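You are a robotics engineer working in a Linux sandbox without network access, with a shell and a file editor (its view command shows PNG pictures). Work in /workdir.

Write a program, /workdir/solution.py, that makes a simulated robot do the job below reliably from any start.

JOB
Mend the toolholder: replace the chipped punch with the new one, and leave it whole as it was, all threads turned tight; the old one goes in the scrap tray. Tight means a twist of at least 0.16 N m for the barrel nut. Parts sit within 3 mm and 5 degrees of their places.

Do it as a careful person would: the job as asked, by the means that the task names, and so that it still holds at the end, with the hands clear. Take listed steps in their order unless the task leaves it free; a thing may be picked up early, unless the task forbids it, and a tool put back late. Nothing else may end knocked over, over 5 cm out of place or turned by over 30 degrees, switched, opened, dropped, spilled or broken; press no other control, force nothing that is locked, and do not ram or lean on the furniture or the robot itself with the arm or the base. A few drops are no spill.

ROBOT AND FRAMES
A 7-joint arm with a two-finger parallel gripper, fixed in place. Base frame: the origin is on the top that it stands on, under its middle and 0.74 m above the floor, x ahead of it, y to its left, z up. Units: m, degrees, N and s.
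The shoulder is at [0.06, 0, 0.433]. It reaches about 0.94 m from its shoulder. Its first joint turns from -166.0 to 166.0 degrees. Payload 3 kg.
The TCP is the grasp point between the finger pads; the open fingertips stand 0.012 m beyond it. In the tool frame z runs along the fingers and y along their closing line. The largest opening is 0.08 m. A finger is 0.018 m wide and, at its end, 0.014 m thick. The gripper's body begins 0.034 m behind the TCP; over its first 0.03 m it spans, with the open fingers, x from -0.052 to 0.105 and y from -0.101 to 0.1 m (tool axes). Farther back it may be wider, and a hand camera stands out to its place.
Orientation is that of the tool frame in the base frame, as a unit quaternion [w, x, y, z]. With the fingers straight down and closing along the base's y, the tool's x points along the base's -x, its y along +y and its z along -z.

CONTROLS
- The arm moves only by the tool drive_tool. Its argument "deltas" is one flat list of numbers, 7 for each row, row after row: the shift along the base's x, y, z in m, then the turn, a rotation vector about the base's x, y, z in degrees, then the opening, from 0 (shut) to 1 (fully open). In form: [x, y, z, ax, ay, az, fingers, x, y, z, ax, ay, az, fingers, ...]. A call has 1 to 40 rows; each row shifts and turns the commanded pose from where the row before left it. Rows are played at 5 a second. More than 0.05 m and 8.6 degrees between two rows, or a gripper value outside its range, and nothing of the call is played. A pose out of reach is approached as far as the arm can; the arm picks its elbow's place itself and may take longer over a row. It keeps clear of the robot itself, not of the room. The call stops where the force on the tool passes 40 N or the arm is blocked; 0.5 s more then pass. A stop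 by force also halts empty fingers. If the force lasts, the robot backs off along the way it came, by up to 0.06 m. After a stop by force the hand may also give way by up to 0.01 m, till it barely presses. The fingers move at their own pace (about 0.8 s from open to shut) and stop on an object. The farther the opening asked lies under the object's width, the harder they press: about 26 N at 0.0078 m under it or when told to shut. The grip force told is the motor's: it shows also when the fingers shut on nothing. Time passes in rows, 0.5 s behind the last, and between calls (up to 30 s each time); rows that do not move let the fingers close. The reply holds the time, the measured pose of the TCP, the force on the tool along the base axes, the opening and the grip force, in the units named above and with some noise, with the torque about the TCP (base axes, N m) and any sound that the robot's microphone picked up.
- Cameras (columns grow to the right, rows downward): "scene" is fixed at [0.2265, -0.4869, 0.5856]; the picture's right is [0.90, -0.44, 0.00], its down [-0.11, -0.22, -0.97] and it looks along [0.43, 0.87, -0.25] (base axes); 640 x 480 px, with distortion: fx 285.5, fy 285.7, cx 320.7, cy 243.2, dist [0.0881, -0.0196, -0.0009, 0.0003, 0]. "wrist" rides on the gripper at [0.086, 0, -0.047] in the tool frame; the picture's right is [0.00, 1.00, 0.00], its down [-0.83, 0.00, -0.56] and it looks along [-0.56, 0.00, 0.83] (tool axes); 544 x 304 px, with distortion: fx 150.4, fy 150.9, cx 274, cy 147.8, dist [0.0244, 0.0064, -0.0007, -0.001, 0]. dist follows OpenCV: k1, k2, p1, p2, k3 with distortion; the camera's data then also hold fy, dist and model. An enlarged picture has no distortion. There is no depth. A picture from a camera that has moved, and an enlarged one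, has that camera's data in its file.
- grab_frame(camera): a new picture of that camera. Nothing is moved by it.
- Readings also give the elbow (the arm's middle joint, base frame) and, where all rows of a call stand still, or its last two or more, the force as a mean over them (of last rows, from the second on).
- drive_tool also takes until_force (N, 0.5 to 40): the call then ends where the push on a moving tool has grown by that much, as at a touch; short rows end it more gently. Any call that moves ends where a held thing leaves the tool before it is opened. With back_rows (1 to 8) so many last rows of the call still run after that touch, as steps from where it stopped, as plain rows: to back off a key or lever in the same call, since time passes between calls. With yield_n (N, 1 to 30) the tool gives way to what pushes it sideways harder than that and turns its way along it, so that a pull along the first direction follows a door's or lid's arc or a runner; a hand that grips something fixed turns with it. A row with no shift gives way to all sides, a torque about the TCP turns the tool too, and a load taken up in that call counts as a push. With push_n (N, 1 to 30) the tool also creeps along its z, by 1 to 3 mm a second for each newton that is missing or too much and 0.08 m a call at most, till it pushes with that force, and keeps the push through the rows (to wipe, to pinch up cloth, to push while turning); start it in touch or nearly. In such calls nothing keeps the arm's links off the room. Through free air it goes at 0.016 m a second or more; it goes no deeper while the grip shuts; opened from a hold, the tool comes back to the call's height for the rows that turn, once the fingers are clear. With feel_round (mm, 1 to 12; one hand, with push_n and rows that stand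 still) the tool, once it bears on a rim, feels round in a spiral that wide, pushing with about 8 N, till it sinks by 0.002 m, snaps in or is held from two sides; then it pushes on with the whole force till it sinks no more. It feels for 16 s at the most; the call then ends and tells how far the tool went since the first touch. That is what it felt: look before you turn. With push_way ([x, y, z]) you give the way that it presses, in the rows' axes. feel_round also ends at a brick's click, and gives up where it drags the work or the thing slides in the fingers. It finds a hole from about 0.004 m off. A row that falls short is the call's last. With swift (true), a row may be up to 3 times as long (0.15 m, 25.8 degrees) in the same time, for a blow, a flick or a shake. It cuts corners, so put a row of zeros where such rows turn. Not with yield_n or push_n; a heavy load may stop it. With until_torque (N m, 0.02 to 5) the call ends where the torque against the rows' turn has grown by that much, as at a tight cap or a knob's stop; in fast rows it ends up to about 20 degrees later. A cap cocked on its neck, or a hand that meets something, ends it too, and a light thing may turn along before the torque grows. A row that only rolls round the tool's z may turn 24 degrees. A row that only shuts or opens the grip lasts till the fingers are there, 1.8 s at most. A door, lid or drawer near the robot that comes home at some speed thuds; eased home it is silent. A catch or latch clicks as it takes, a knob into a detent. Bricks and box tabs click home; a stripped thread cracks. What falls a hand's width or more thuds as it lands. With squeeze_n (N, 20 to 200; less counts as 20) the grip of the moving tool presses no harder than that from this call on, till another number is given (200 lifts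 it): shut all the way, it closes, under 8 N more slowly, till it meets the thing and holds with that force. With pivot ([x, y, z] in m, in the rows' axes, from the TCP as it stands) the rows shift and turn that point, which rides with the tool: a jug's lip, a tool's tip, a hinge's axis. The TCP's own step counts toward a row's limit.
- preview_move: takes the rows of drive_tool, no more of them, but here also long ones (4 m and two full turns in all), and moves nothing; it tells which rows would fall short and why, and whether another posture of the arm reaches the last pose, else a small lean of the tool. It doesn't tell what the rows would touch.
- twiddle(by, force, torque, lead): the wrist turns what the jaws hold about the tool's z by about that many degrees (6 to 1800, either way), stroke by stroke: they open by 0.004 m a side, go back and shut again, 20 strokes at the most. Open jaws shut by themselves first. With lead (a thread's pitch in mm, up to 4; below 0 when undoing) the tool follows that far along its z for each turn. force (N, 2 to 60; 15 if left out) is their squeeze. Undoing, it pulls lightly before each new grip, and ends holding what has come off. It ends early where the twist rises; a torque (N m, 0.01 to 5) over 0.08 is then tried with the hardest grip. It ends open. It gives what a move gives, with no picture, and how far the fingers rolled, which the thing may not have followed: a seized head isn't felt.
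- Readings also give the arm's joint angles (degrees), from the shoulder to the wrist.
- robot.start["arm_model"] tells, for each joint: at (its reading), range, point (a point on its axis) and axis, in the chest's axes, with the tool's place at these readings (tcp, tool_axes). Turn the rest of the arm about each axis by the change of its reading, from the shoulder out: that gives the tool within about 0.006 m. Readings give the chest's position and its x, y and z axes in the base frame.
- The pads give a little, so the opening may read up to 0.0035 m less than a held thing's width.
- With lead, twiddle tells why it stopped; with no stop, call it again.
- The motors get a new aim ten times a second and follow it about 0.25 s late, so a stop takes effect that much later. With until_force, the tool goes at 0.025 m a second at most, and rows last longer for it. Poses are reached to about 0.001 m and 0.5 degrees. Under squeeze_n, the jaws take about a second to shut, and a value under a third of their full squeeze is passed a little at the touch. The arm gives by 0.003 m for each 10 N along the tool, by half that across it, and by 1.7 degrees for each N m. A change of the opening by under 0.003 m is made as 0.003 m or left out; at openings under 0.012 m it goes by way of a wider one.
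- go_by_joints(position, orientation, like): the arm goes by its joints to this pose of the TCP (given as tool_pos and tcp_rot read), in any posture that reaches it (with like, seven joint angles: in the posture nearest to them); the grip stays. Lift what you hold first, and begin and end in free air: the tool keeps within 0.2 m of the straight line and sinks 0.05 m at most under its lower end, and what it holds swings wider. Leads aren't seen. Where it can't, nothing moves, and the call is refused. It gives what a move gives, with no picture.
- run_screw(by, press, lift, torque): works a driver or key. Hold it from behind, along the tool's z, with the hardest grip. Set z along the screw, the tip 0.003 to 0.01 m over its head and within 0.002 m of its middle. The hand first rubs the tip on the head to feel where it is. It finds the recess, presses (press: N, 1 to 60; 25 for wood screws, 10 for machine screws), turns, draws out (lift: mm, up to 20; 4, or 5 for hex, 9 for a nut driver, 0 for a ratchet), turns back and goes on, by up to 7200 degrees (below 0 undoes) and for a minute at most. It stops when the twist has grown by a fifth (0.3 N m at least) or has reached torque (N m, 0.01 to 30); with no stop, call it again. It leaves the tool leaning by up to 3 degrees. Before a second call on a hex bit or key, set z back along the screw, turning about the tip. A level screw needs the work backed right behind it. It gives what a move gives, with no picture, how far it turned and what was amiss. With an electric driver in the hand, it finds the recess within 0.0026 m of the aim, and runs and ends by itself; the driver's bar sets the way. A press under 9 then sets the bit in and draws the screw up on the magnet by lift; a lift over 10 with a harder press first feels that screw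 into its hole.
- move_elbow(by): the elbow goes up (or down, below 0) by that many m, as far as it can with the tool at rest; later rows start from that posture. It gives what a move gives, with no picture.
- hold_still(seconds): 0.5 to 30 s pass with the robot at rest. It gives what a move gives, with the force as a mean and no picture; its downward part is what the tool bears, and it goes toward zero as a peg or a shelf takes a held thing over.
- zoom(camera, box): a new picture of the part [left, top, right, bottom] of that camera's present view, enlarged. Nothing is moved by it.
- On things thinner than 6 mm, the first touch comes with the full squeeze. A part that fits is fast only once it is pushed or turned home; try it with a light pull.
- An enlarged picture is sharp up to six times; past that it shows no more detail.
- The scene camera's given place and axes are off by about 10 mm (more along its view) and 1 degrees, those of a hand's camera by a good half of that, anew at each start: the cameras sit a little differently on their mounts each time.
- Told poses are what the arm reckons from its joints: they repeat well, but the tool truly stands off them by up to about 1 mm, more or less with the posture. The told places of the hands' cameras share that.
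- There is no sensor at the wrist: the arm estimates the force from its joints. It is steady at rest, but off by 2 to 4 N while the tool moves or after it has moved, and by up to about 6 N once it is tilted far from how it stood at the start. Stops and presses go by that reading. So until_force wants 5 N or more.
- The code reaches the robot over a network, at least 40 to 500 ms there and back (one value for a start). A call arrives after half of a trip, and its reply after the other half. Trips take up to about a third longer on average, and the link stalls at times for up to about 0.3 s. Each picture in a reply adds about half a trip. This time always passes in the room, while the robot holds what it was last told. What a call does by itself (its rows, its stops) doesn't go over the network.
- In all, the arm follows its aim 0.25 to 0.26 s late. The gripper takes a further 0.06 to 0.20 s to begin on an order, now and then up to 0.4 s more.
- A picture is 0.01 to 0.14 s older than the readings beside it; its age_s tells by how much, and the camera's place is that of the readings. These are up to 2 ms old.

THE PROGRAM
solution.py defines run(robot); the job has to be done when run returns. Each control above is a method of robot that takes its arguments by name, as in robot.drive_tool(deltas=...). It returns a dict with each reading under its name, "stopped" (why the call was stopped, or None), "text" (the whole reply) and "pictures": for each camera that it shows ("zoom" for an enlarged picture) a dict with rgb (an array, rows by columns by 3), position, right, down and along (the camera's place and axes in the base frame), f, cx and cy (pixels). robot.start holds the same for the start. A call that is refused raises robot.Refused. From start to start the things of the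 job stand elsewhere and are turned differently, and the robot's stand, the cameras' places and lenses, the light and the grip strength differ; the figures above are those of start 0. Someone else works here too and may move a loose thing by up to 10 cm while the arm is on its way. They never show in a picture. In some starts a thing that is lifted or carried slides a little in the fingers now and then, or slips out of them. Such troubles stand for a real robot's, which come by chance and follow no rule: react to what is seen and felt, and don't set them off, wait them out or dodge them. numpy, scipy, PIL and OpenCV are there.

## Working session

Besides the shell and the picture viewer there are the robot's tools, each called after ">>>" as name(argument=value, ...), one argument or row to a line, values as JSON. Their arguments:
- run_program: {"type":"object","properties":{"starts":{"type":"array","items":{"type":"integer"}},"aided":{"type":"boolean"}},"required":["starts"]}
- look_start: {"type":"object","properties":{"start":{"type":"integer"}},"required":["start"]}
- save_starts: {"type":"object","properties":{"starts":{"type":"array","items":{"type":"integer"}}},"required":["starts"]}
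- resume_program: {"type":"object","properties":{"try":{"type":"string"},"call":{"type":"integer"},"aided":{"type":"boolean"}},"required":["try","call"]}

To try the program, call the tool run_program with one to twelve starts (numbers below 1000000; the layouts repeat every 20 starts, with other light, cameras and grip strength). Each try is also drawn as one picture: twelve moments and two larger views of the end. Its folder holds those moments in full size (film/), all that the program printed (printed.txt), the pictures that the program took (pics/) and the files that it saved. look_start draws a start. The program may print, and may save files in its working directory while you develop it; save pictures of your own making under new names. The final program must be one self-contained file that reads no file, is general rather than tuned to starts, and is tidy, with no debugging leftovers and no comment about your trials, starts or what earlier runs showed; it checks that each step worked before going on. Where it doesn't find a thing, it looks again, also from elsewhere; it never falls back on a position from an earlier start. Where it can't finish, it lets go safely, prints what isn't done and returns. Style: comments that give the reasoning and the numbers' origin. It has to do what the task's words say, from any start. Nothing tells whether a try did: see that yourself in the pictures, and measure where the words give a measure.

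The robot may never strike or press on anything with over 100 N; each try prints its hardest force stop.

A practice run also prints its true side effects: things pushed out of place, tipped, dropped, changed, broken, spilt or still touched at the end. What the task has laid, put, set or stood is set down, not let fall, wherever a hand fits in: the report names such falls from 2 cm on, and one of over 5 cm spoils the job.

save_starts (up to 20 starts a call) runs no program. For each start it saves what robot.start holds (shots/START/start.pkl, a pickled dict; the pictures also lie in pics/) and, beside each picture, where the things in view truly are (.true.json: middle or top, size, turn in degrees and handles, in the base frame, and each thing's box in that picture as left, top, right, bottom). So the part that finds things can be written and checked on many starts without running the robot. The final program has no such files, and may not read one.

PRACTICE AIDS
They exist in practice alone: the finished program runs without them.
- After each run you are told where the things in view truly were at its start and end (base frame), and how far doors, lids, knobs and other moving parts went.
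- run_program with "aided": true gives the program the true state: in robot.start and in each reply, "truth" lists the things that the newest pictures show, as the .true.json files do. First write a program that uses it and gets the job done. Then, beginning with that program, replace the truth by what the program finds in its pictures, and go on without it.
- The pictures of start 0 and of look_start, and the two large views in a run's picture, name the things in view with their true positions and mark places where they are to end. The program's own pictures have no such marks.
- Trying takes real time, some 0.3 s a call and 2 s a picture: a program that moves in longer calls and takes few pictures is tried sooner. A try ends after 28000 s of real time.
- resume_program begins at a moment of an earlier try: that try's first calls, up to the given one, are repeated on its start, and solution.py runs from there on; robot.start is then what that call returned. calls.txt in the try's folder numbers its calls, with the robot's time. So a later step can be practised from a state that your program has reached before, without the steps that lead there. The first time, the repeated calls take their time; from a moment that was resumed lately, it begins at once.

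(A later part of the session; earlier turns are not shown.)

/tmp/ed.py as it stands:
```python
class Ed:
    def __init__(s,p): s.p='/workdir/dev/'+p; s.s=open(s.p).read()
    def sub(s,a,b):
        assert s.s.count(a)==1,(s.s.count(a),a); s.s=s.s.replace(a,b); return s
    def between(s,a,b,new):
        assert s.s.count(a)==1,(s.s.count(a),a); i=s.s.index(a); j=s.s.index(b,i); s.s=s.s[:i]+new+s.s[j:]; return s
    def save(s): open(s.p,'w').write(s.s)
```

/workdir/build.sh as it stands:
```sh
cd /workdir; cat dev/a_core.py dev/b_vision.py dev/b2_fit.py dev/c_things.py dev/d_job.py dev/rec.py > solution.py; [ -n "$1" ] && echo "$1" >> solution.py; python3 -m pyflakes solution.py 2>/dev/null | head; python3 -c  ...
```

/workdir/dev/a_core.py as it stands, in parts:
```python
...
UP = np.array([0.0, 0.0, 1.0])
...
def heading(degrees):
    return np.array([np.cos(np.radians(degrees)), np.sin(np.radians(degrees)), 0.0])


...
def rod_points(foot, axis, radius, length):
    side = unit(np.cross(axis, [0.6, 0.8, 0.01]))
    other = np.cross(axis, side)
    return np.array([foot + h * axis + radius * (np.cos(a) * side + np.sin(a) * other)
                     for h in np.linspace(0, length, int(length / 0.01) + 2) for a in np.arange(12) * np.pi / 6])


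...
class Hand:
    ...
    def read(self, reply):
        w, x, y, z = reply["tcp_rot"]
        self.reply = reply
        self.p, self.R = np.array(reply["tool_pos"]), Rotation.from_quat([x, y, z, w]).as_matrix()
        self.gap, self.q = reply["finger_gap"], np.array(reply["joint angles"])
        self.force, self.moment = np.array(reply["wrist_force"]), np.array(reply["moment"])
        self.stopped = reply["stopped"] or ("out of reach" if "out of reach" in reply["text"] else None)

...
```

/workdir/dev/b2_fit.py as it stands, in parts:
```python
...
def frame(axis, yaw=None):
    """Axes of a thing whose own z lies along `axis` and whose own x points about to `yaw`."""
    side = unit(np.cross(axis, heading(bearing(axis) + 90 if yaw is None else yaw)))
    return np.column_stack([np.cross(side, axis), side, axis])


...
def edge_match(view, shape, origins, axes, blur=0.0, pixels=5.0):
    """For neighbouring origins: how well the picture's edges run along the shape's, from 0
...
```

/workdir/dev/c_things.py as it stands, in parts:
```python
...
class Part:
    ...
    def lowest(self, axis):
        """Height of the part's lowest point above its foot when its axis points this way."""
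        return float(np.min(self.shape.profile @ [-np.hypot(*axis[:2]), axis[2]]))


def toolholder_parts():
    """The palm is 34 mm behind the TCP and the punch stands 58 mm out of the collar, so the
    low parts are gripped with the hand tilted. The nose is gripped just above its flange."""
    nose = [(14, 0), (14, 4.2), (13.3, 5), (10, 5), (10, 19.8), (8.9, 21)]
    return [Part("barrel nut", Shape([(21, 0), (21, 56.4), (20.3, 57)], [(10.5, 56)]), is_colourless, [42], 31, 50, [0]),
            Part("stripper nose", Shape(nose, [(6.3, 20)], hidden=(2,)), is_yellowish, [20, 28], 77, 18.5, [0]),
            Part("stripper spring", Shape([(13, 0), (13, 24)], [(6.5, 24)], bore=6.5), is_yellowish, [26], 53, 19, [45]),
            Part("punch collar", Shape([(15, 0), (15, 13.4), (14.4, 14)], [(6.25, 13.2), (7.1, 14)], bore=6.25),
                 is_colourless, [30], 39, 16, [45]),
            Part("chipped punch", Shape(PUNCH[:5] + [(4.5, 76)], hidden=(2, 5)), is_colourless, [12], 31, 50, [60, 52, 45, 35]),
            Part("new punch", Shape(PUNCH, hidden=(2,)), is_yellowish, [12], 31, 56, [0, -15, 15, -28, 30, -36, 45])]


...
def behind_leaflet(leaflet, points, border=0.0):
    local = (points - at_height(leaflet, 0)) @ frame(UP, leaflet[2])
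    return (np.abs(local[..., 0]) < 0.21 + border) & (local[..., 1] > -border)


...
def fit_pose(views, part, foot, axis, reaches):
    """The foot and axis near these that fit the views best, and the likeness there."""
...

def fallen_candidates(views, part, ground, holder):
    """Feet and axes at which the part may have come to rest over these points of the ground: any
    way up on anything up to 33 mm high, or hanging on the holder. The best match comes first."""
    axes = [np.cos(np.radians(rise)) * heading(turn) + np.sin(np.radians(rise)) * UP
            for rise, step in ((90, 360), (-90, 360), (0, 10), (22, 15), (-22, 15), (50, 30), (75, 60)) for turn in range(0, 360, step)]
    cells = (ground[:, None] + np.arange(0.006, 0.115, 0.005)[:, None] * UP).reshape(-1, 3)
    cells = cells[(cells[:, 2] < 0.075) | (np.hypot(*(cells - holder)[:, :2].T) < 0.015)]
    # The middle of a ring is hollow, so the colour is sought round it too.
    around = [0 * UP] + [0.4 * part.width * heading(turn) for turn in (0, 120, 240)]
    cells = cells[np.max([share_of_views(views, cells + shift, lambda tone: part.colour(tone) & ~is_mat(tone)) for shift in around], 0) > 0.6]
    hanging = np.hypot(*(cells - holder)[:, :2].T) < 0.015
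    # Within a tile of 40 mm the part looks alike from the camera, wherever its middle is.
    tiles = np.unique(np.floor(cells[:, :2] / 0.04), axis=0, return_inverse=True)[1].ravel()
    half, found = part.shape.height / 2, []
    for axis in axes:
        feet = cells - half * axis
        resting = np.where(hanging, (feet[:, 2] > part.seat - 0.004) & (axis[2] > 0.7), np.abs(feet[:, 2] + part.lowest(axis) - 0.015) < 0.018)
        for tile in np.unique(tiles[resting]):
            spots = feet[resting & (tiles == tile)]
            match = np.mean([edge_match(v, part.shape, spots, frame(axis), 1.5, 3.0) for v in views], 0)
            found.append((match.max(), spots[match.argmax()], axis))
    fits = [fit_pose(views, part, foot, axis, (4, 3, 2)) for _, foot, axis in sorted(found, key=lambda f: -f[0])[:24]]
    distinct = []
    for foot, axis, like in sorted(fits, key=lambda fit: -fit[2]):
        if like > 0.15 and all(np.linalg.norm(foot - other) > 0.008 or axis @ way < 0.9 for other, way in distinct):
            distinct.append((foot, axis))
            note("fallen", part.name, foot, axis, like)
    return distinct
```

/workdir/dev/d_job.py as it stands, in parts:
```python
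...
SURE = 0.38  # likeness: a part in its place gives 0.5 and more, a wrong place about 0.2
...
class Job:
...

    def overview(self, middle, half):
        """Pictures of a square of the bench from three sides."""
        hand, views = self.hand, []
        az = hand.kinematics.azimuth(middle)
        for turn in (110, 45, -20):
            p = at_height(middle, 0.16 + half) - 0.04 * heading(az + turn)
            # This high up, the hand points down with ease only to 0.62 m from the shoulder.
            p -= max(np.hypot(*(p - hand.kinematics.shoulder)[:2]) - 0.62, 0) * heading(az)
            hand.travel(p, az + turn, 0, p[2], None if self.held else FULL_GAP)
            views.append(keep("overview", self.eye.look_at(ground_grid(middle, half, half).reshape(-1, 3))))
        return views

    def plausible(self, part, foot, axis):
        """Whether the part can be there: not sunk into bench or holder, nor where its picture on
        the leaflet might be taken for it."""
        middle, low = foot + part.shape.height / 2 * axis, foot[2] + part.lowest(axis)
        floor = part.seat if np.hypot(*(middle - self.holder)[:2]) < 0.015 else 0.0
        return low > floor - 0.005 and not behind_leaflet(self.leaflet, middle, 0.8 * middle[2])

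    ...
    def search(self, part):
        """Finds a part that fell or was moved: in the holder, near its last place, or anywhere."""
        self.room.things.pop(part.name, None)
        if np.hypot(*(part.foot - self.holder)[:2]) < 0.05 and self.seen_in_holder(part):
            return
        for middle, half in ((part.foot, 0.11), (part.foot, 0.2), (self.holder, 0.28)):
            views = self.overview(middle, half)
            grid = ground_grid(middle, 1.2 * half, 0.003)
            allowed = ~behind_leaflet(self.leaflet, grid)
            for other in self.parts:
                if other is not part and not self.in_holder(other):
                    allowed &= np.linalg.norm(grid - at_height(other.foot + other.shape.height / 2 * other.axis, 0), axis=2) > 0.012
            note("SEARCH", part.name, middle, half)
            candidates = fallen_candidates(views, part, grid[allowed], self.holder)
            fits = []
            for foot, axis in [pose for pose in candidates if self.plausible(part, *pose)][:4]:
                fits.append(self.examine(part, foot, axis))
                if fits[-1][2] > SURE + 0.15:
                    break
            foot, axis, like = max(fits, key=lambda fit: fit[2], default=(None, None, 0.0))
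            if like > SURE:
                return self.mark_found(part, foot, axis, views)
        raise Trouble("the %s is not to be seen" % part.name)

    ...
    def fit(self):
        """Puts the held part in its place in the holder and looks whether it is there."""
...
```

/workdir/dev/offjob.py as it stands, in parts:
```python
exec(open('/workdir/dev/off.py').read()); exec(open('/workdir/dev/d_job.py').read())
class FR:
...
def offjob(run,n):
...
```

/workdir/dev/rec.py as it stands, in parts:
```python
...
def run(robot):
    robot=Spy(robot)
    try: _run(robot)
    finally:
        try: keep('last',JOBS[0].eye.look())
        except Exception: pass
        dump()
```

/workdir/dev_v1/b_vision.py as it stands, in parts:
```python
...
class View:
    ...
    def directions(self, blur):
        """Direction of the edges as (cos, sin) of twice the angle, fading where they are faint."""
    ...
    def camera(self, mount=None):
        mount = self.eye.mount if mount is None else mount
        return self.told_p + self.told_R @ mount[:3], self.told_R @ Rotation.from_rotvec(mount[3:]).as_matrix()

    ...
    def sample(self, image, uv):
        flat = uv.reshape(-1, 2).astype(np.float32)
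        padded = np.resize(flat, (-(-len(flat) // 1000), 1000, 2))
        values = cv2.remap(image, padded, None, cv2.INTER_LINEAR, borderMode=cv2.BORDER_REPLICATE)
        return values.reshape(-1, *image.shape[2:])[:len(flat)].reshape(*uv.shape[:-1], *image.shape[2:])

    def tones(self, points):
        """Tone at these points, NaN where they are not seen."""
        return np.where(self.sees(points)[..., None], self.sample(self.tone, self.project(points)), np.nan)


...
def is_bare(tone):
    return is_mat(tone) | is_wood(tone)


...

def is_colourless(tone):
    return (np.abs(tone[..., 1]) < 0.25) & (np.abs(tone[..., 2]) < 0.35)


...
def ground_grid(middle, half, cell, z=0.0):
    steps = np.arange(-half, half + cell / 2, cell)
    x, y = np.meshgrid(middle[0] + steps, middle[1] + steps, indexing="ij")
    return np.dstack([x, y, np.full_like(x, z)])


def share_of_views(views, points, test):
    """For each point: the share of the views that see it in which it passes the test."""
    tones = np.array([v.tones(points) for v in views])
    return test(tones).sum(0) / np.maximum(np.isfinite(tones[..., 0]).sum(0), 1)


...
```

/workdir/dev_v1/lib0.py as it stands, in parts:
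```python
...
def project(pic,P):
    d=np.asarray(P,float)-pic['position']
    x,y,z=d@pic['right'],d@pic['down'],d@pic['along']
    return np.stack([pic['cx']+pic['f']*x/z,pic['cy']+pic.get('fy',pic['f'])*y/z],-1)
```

View /tmp/a.png

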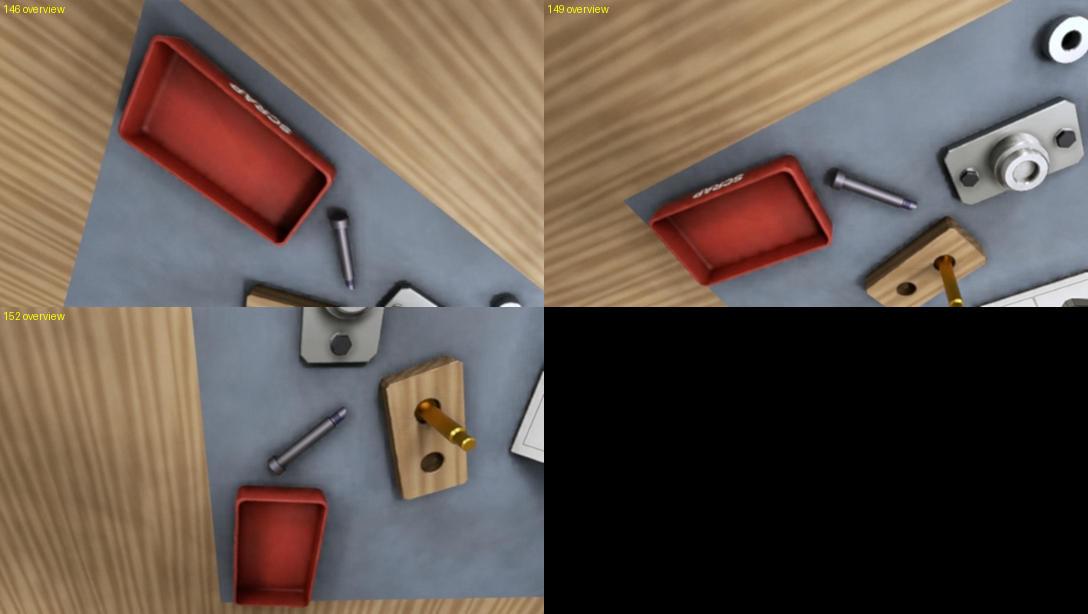

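```bash
cd /workdir; cat > /tmp/s2.py <<'E'
exec(open('/workdir/dev/offjob.py').read())
def note(*a): pass
job,eye,V=offjob('025_start14',14)
ov=[v for v in V if v.tag=='overview'][:3]
foot=np.array([.3532,.6173,.0076]); ax=np.array([-0.9962,0.0837,-0.0241])
pts=foot+np.linspace(.004,.072,8)[:,None]*ax
for v in ov:
    print(v.tones(pts).T); print(v.tones(pts+[0,-.015,0]).T)
    print(np.linalg.norm(v.sample(v.directions(1.5),v.project(pts)),axis=1), np.linalg.norm(v.sample(v.directions(1.5),v.project(pts+[0,-.015,0])),axis=1))
    print([edge_match(v,job.old.shape,foot,frame(ax),b,3.0) for b in (0.7,1.5,2.5)], v.focal)
import cProfile,pstats
grid=ground_grid([.347,.635,0],0.132,0.003)
cProfile.run('fallen_candidates(ov,job.old,grid[~behind_leaflet(job.leaflet,grid)],job.holder)','/tmp/prof')
pstats.Stats('/tmp/prof').sort_stats('cumtime').print_stats(14)
E
python3 /tmp/s2.py 2>&1 | cut -c1-170
```

```text
[[4.3667 5.0317 5.0618 5.0456 5.0351 5.0497 5.0418 4.5198]
 [0.0637 0.0298 0.0277 0.0289 0.0286 0.0257 0.03   0.0497]
 [0.0761 0.08   0.0784 0.0779 0.0765 0.0752 0.0784 0.3056]]
[[ 4.7315  4.7671  4.8131  4.8219  4.82    4.7858  4.8021  4.8017]
 [-0.0711 -0.0593 -0.0681 -0.067  -0.0564 -0.0607 -0.0643 -0.0577]
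 [ 0.0909  0.1009  0.095   0.0891  0.0868  0.0845  0.0878  0.0891]]
[0.7666 0.8751 0.8769 0.9165 0.8729 0.917  0.8518 0.2685] [0.6877 0.6293 0.5698 0.5312 0.4653 0.4378 0.4187 0.1835]
[array([0.5096]), array([0.457]), array([0.4041])] [346.6 346.6]
[[5.1811 5.1527 5.1656 5.1735 5.1814 5.1739 5.188  4.6799]
 [0.0227 0.0237 0.0228 0.0245 0.0226 0.0196 0.0239 0.0443]
 [0.0783 0.0759 0.0777 0.0795 0.0775 0.077  0.0788 0.2715]]
[[ 4.6348  4.7369  4.7718  4.8051  4.8161  4.8064  4.8366  4.8357]
 [-0.066  -0.0595 -0.0673 -0.0651 -0.0572 -0.0533 -0.0642 -0.0596]
 [ 0.0966  0.1025  0.0894  0.0951  0.0833  0.0887  0.0846  0.0901]]
[0.1484 0.8597 0.8926 0.8921 0.88   0.88   0.8227 0.4835] [0.8065 0.6928 0.7211 0.6759 0.6568 0.6136 0.5607 0.3674]
[array([0.4421]), array([0.3934]), array([0.3541])] [401.4 401.4]
[[4.7178 4.7068 4.7689 4.816  4.8569 4.8851 4.917  4.5327]
 [0.0432 0.0478 0.0395 0.0394 0.0388 0.032  0.0328 0.0498]
 [0.0716 0.0694 0.0659 0.069  0.0727 0.0715 0.0756 0.2594]]
[[ 4.6161  4.5959  4.6773  4.7493  4.7339  4.75    4.7571  4.7645]
 [-0.0572 -0.0693 -0.0665 -0.0684 -0.0589 -0.0587 -0.07   -0.0581]
 [ 0.0971  0.0976  0.0931  0.0918  0.0837  0.0809  0.0855  0.0905]]
[0.5634 0.8792 0.8826 0.8866 0.8889 0.8901 0.6559 0.3852] [0.6545 0.7477 0.6865 0.5124 0.5975 0.4853 0.3899 0.2988]
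[array([0.387]), array([0.3325]), array([0.2899])] [367.7 367.7]
Sat Dec 26 03:08:37 2026    /tmp/prof

         16367757 function calls in 46.308 seconds

   Ordered by: cumulative time
   List reduced from 181 to 14 due to restriction <14>

   ncalls  tottime  percall  cumtime  percall filename:lineno(function)
        1    0.000    0.000   46.308   46.308 {built-in method builtins.exec}
        1    0.003    0.003   46.308   46.308 <string>:1(<module>)
        1    0.508    0.508   46.304   46.304 <string>:176(fallen_candidates)
    15222    5.366    0.000   41.505    0.003 <string>:69(edge_match)
    66920   15.888    0.000   17.198    0.000 <string>:41(project)
    15438    0.571    0.000   15.733    0.001 <string>:58(visible_edges)
    15438    4.344    0.000   10.306    0.001 <string>:18(edges)
    15522    1.127    0.000    4.173    0.000 <string>:52(sees)
    14258    0.139    0.000    3.797    0.000 <string>:65(sample)
    14258    2.812    0.000    2.812    0.000 {remap}
    21511    0.125    0.000    2.642    0.000 <string>:52(frame)
   530390    2.200    0.000    2.200    0.000 {method 'reduce' of 'numpy.ufunc' objects}
```

```bash
cd /workdir; cat > /tmp/e.py <<'E'
exec(open('/tmp/ed.py').read())
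e=Ed('c_things.py')
i=e.s.index('def fallen_candidates')
e.s=e.s[:i]+'''def fallen_candidates(views, part, grid, allowed, holder):
    """Feet and axes at which the part may have come to rest over the allowed part of the grid: any
    way up on anything up to 33 mm high, or hanging on the holder. The best match comes first."""
    cell, half = grid[1, 0, 0] - grid[0, 0, 0], part.shape.height / 2
    cells = grid[:, :, None] + np.arange(0, 0.12, cell)[:, None] * UP
    solid = share_of_views(views, cells, part.colour) ** 2 * allowed[..., None]

    def filled(middles, axis):
        """How far the part's body, with its middle at these places, shows its colour in all views."""
        body = np.vstack([rod_points((z0 - half) * axis, axis, r - 0.004, z1 - z0) for r, z0, z1 in part.shape.sides])[::5]
        index = np.rint((middles[:, None] + body - cells[0, 0, 0]) / cell).astype(int)
        return solid.ravel()[np.ravel_multi_index(index.T, solid.shape, mode="clip")].mean(0)

    middles = cells[ndimage.uniform_filter(solid, int(part.width / cell)) > 0.35]
    hanging, found = np.hypot(*(middles - holder)[:, :2].T) < 0.015, []
    for rise, step in ((90, 360), (-90, 360), (0, 10), (22, 15), (-22, 15), (50, 30), (75, 60)):
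        for turn in range(0, 360, step):
            axis = np.cos(np.radians(rise)) * heading(turn) + np.sin(np.radians(rise)) * UP
            low = middles[:, 2] - half * axis[2] + part.lowest(axis)
            resting = np.where(hanging, (low > part.seat - 0.008) & (rise > 45), np.abs(low - 0.015) < 0.018)
            # A part leans or lies high up less often than it lies on the mat.
            worth = filled(middles[resting], axis) * np.where((low < 0.005) | hanging, 1.0, 0.85)[resting]
            best = [k for k in np.argsort(-worth)[:2000] if worth[k] > 0.5]
            feet, worth = middles[resting][best] - half * axis, worth[best]
            # Within a tile of 60 mm the part looks alike from the camera.
            tiles = np.floor(feet[:, :2] / 0.06) @ [100, 1]
            for tile in (tiles == tile for tile in np.unique(tiles)):
                match = worth[tile] * np.mean([edge_match(v, part.shape, feet[tile], frame(axis), 1.5, 5.0) for v in views], 0)
                found.append((match.max(), feet[tile][match.argmax()], axis))
    fits = [fit_pose(views, part, foot, axis, (4, 3, 2)) for _, foot, axis in sorted(found, key=lambda f: -f[0])[:20]]
    fits = [(like * filled((foot + half * axis)[None], axis)[0], foot, axis) for foot, axis, like in fits]
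    distinct = []
    for worth, foot, axis in sorted(fits, key=lambda fit: -fit[0]):
        if worth > 0.12 and all(np.linalg.norm(foot - other) > 0.008 or axis @ way < 0.9 for other, way in distinct):
            distinct.append((foot, axis))
            note("fallen", part.name, foot, axis, worth)
    return distinct
'''
e.s=e.s.replace('is_colourless','is_steel')
e.save()
Ed('b_vision.py').sub('''def is_colourless(tone):
    return (np.abs(tone[..., 1]) < 0.25) & (np.abs(tone[..., 2]) < 0.35)''','''def is_steel(tone):
    return (np.abs(tone[..., 1]) < 0.25) & (np.abs(tone[..., 2]) < 0.35) & ~is_bare(tone)''').save()
Ed('d_job.py').sub('fallen_candidates(views, part, grid[allowed], self.holder)','fallen_candidates(views, part, grid, allowed, self.holder)').sub('grid = ground_grid(middle, 1.2 * half, 0.003)','grid = ground_grid(middle, 1.2 * half, 0.003)\n            note("searching", part.name, repr([float(v) for v in middle]), half)').sub('''            note("SEARCH", part.name, middle, half)\n''','').save()
E
python3 /tmp/e.py
cat > /tmp/srch.py <<'E'
exec(open('/workdir/dev/offjob.py').read())
import sys
def note(*a): pass
def one(run,name,k=0,mid=None,half=0.11,show=4):
    global note
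    note=lambda *a:None
    n=int(run.split('start')[1]); job,eye,V=offjob(run,n)
    P={p.name:p for p in job.parts}
    ov=[v for v in V if v.tag=='overview'][3*k:3*k+3]; part=P[name]
    tr=ov[-1].truth.get(name)
    mid=np.array(tr['centre'])*[1,1,0]+[.02,.01,0] if mid is None else np.array(mid)
    t=time.time(); grid=ground_grid(mid,1.2*half,0.003); out=[]
    note=lambda *a:out.append(a)
    c=fallen_candidates(ov,part,grid,~behind_leaflet(job.leaflet,grid),job.holder)
    print(run,name,k,'truth',tr['centre'],tr['tilt'],'%.1fs'%(time.time()-t))
    for a in out[:show]:
        m=a[2]+part.shape.height/2*a[3]
        print('   ',m.round(3),'tilt %.0f'%np.degrees(np.arccos(a[3][2])),'worth %.2f'%a[4],'off %.0f'%(1000*np.linalg.norm(m-tr['centre'])),job.plausible(part,a[2],a[3]))
if __name__=='__main__':
    for a in [('025_start14','chipped punch',0),('025_start14','stripper nose',1),('025_start15','punch collar',0),('025_start16','stripper nose',0),('025_start16','barrel nut',1),('025_start26','barrel nut',0),('025_start4','stripper spring',0)]: one(*a)
E
python3 /tmp/srch.py
```

```text
025_start14 chipped punch 0 truth [0.314, 0.621, 0.007] 93 4.1s
    [0.315 0.622 0.006] tilt 92 worth 0.34 off 2 True
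    [0.331 0.608 0.032] tilt 39 worth 0.33 off 33 True
    [0.315 0.619 0.005] tilt 90 worth 0.33 off 3 True
    [0.325 0.617 0.018] tilt 112 worth 0.31 off 16 True
025_start14 stripper nose 1 truth [0.092, 0.532, 0.011] 0 2.7s
    [0.217 0.55  0.083] tilt 15 worth 0.41 off 146 False
    [0.217 0.552 0.084] tilt 13 worth 0.37 off 146 False
    [0.092 0.531 0.008] tilt 2 worth 0.36 off 3 True
    [0.097 0.534 0.008] tilt 179 worth 0.30 off 6 True
025_start15 punch collar 0 truth [0.215, 0.515, 0.007] 0 4.7s
    [0.216 0.515 0.006] tilt 5 worth 0.59 off 2 True
    [0.199 0.568 0.015] tilt 111 worth 0.54 off 56 True
    [0.215 0.516 0.005] tilt 178 worth 0.49 off 2 True
    [0.2   0.571 0.013] tilt 69 worth 0.47 off 58 True
025_start16 stripper nose 0 truth [0.165, 0.489, 0.011] 0 1.9s
    [0.165 0.49  0.009] tilt 9 worth 0.37 off 2 True
    [0.187 0.581 0.08 ] tilt 3 worth 0.26 off 117 False
    [0.17  0.488 0.008] tilt 177 worth 0.26 off 6 True
    [0.172 0.488 0.012] tilt 38 worth 0.19 off 7 False
025_start16 barrel nut 1 truth [0.106, 0.669, 0.029] 0 4.3s
    [0.109 0.672 0.028] tilt 9 worth 0.39 off 4 True
    [0.162 0.565 0.013] tilt 88 worth 0.36 off 119 False
    [0.161 0.564 0.016] tilt 94 worth 0.31 off 119 False
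    [0.107 0.668 0.028] tilt 179 worth 0.29 off 2 True
025_start26 barrel nut 0 truth [0.291, 0.55, 0.074] 9 6.2s
    [0.29  0.55  0.073] tilt 10 worth 0.56 off 1 True
    [0.287 0.546 0.074] tilt 11 worth 0.36 off 6 True
    [0.289 0.543 0.074] tilt 12 worth 0.33 off 7 True
    [0.299 0.545 0.07 ] tilt 13 worth 0.32 off 10 True
025_start4 stripper spring 0 truth [0.036, 0.495, 0.013] 90 1.9s
    [0.035 0.496 0.012] tilt 85 worth 0.61 off 1 True
    [0.035 0.495 0.012] tilt 94 worth 0.58 off 1 True
    [0.104 0.545 0.009] tilt 5 worth 0.55 off 84 True
    [0.101 0.544 0.01 ] tilt 179 worth 0.40 off 81 True
```

```bash
cd /workdir; python3 - <<'E'
exec(open('/tmp/ed.py').read())
Ed('d_job.py').sub('if fits[-1][2] > SURE + 0.15:','if fits[-1][2] > 0.6:').save()
E
sh build.sh "DROP=0.15; PATIENCE=24; MAXDROP=5"
```

```text
(no output)
```

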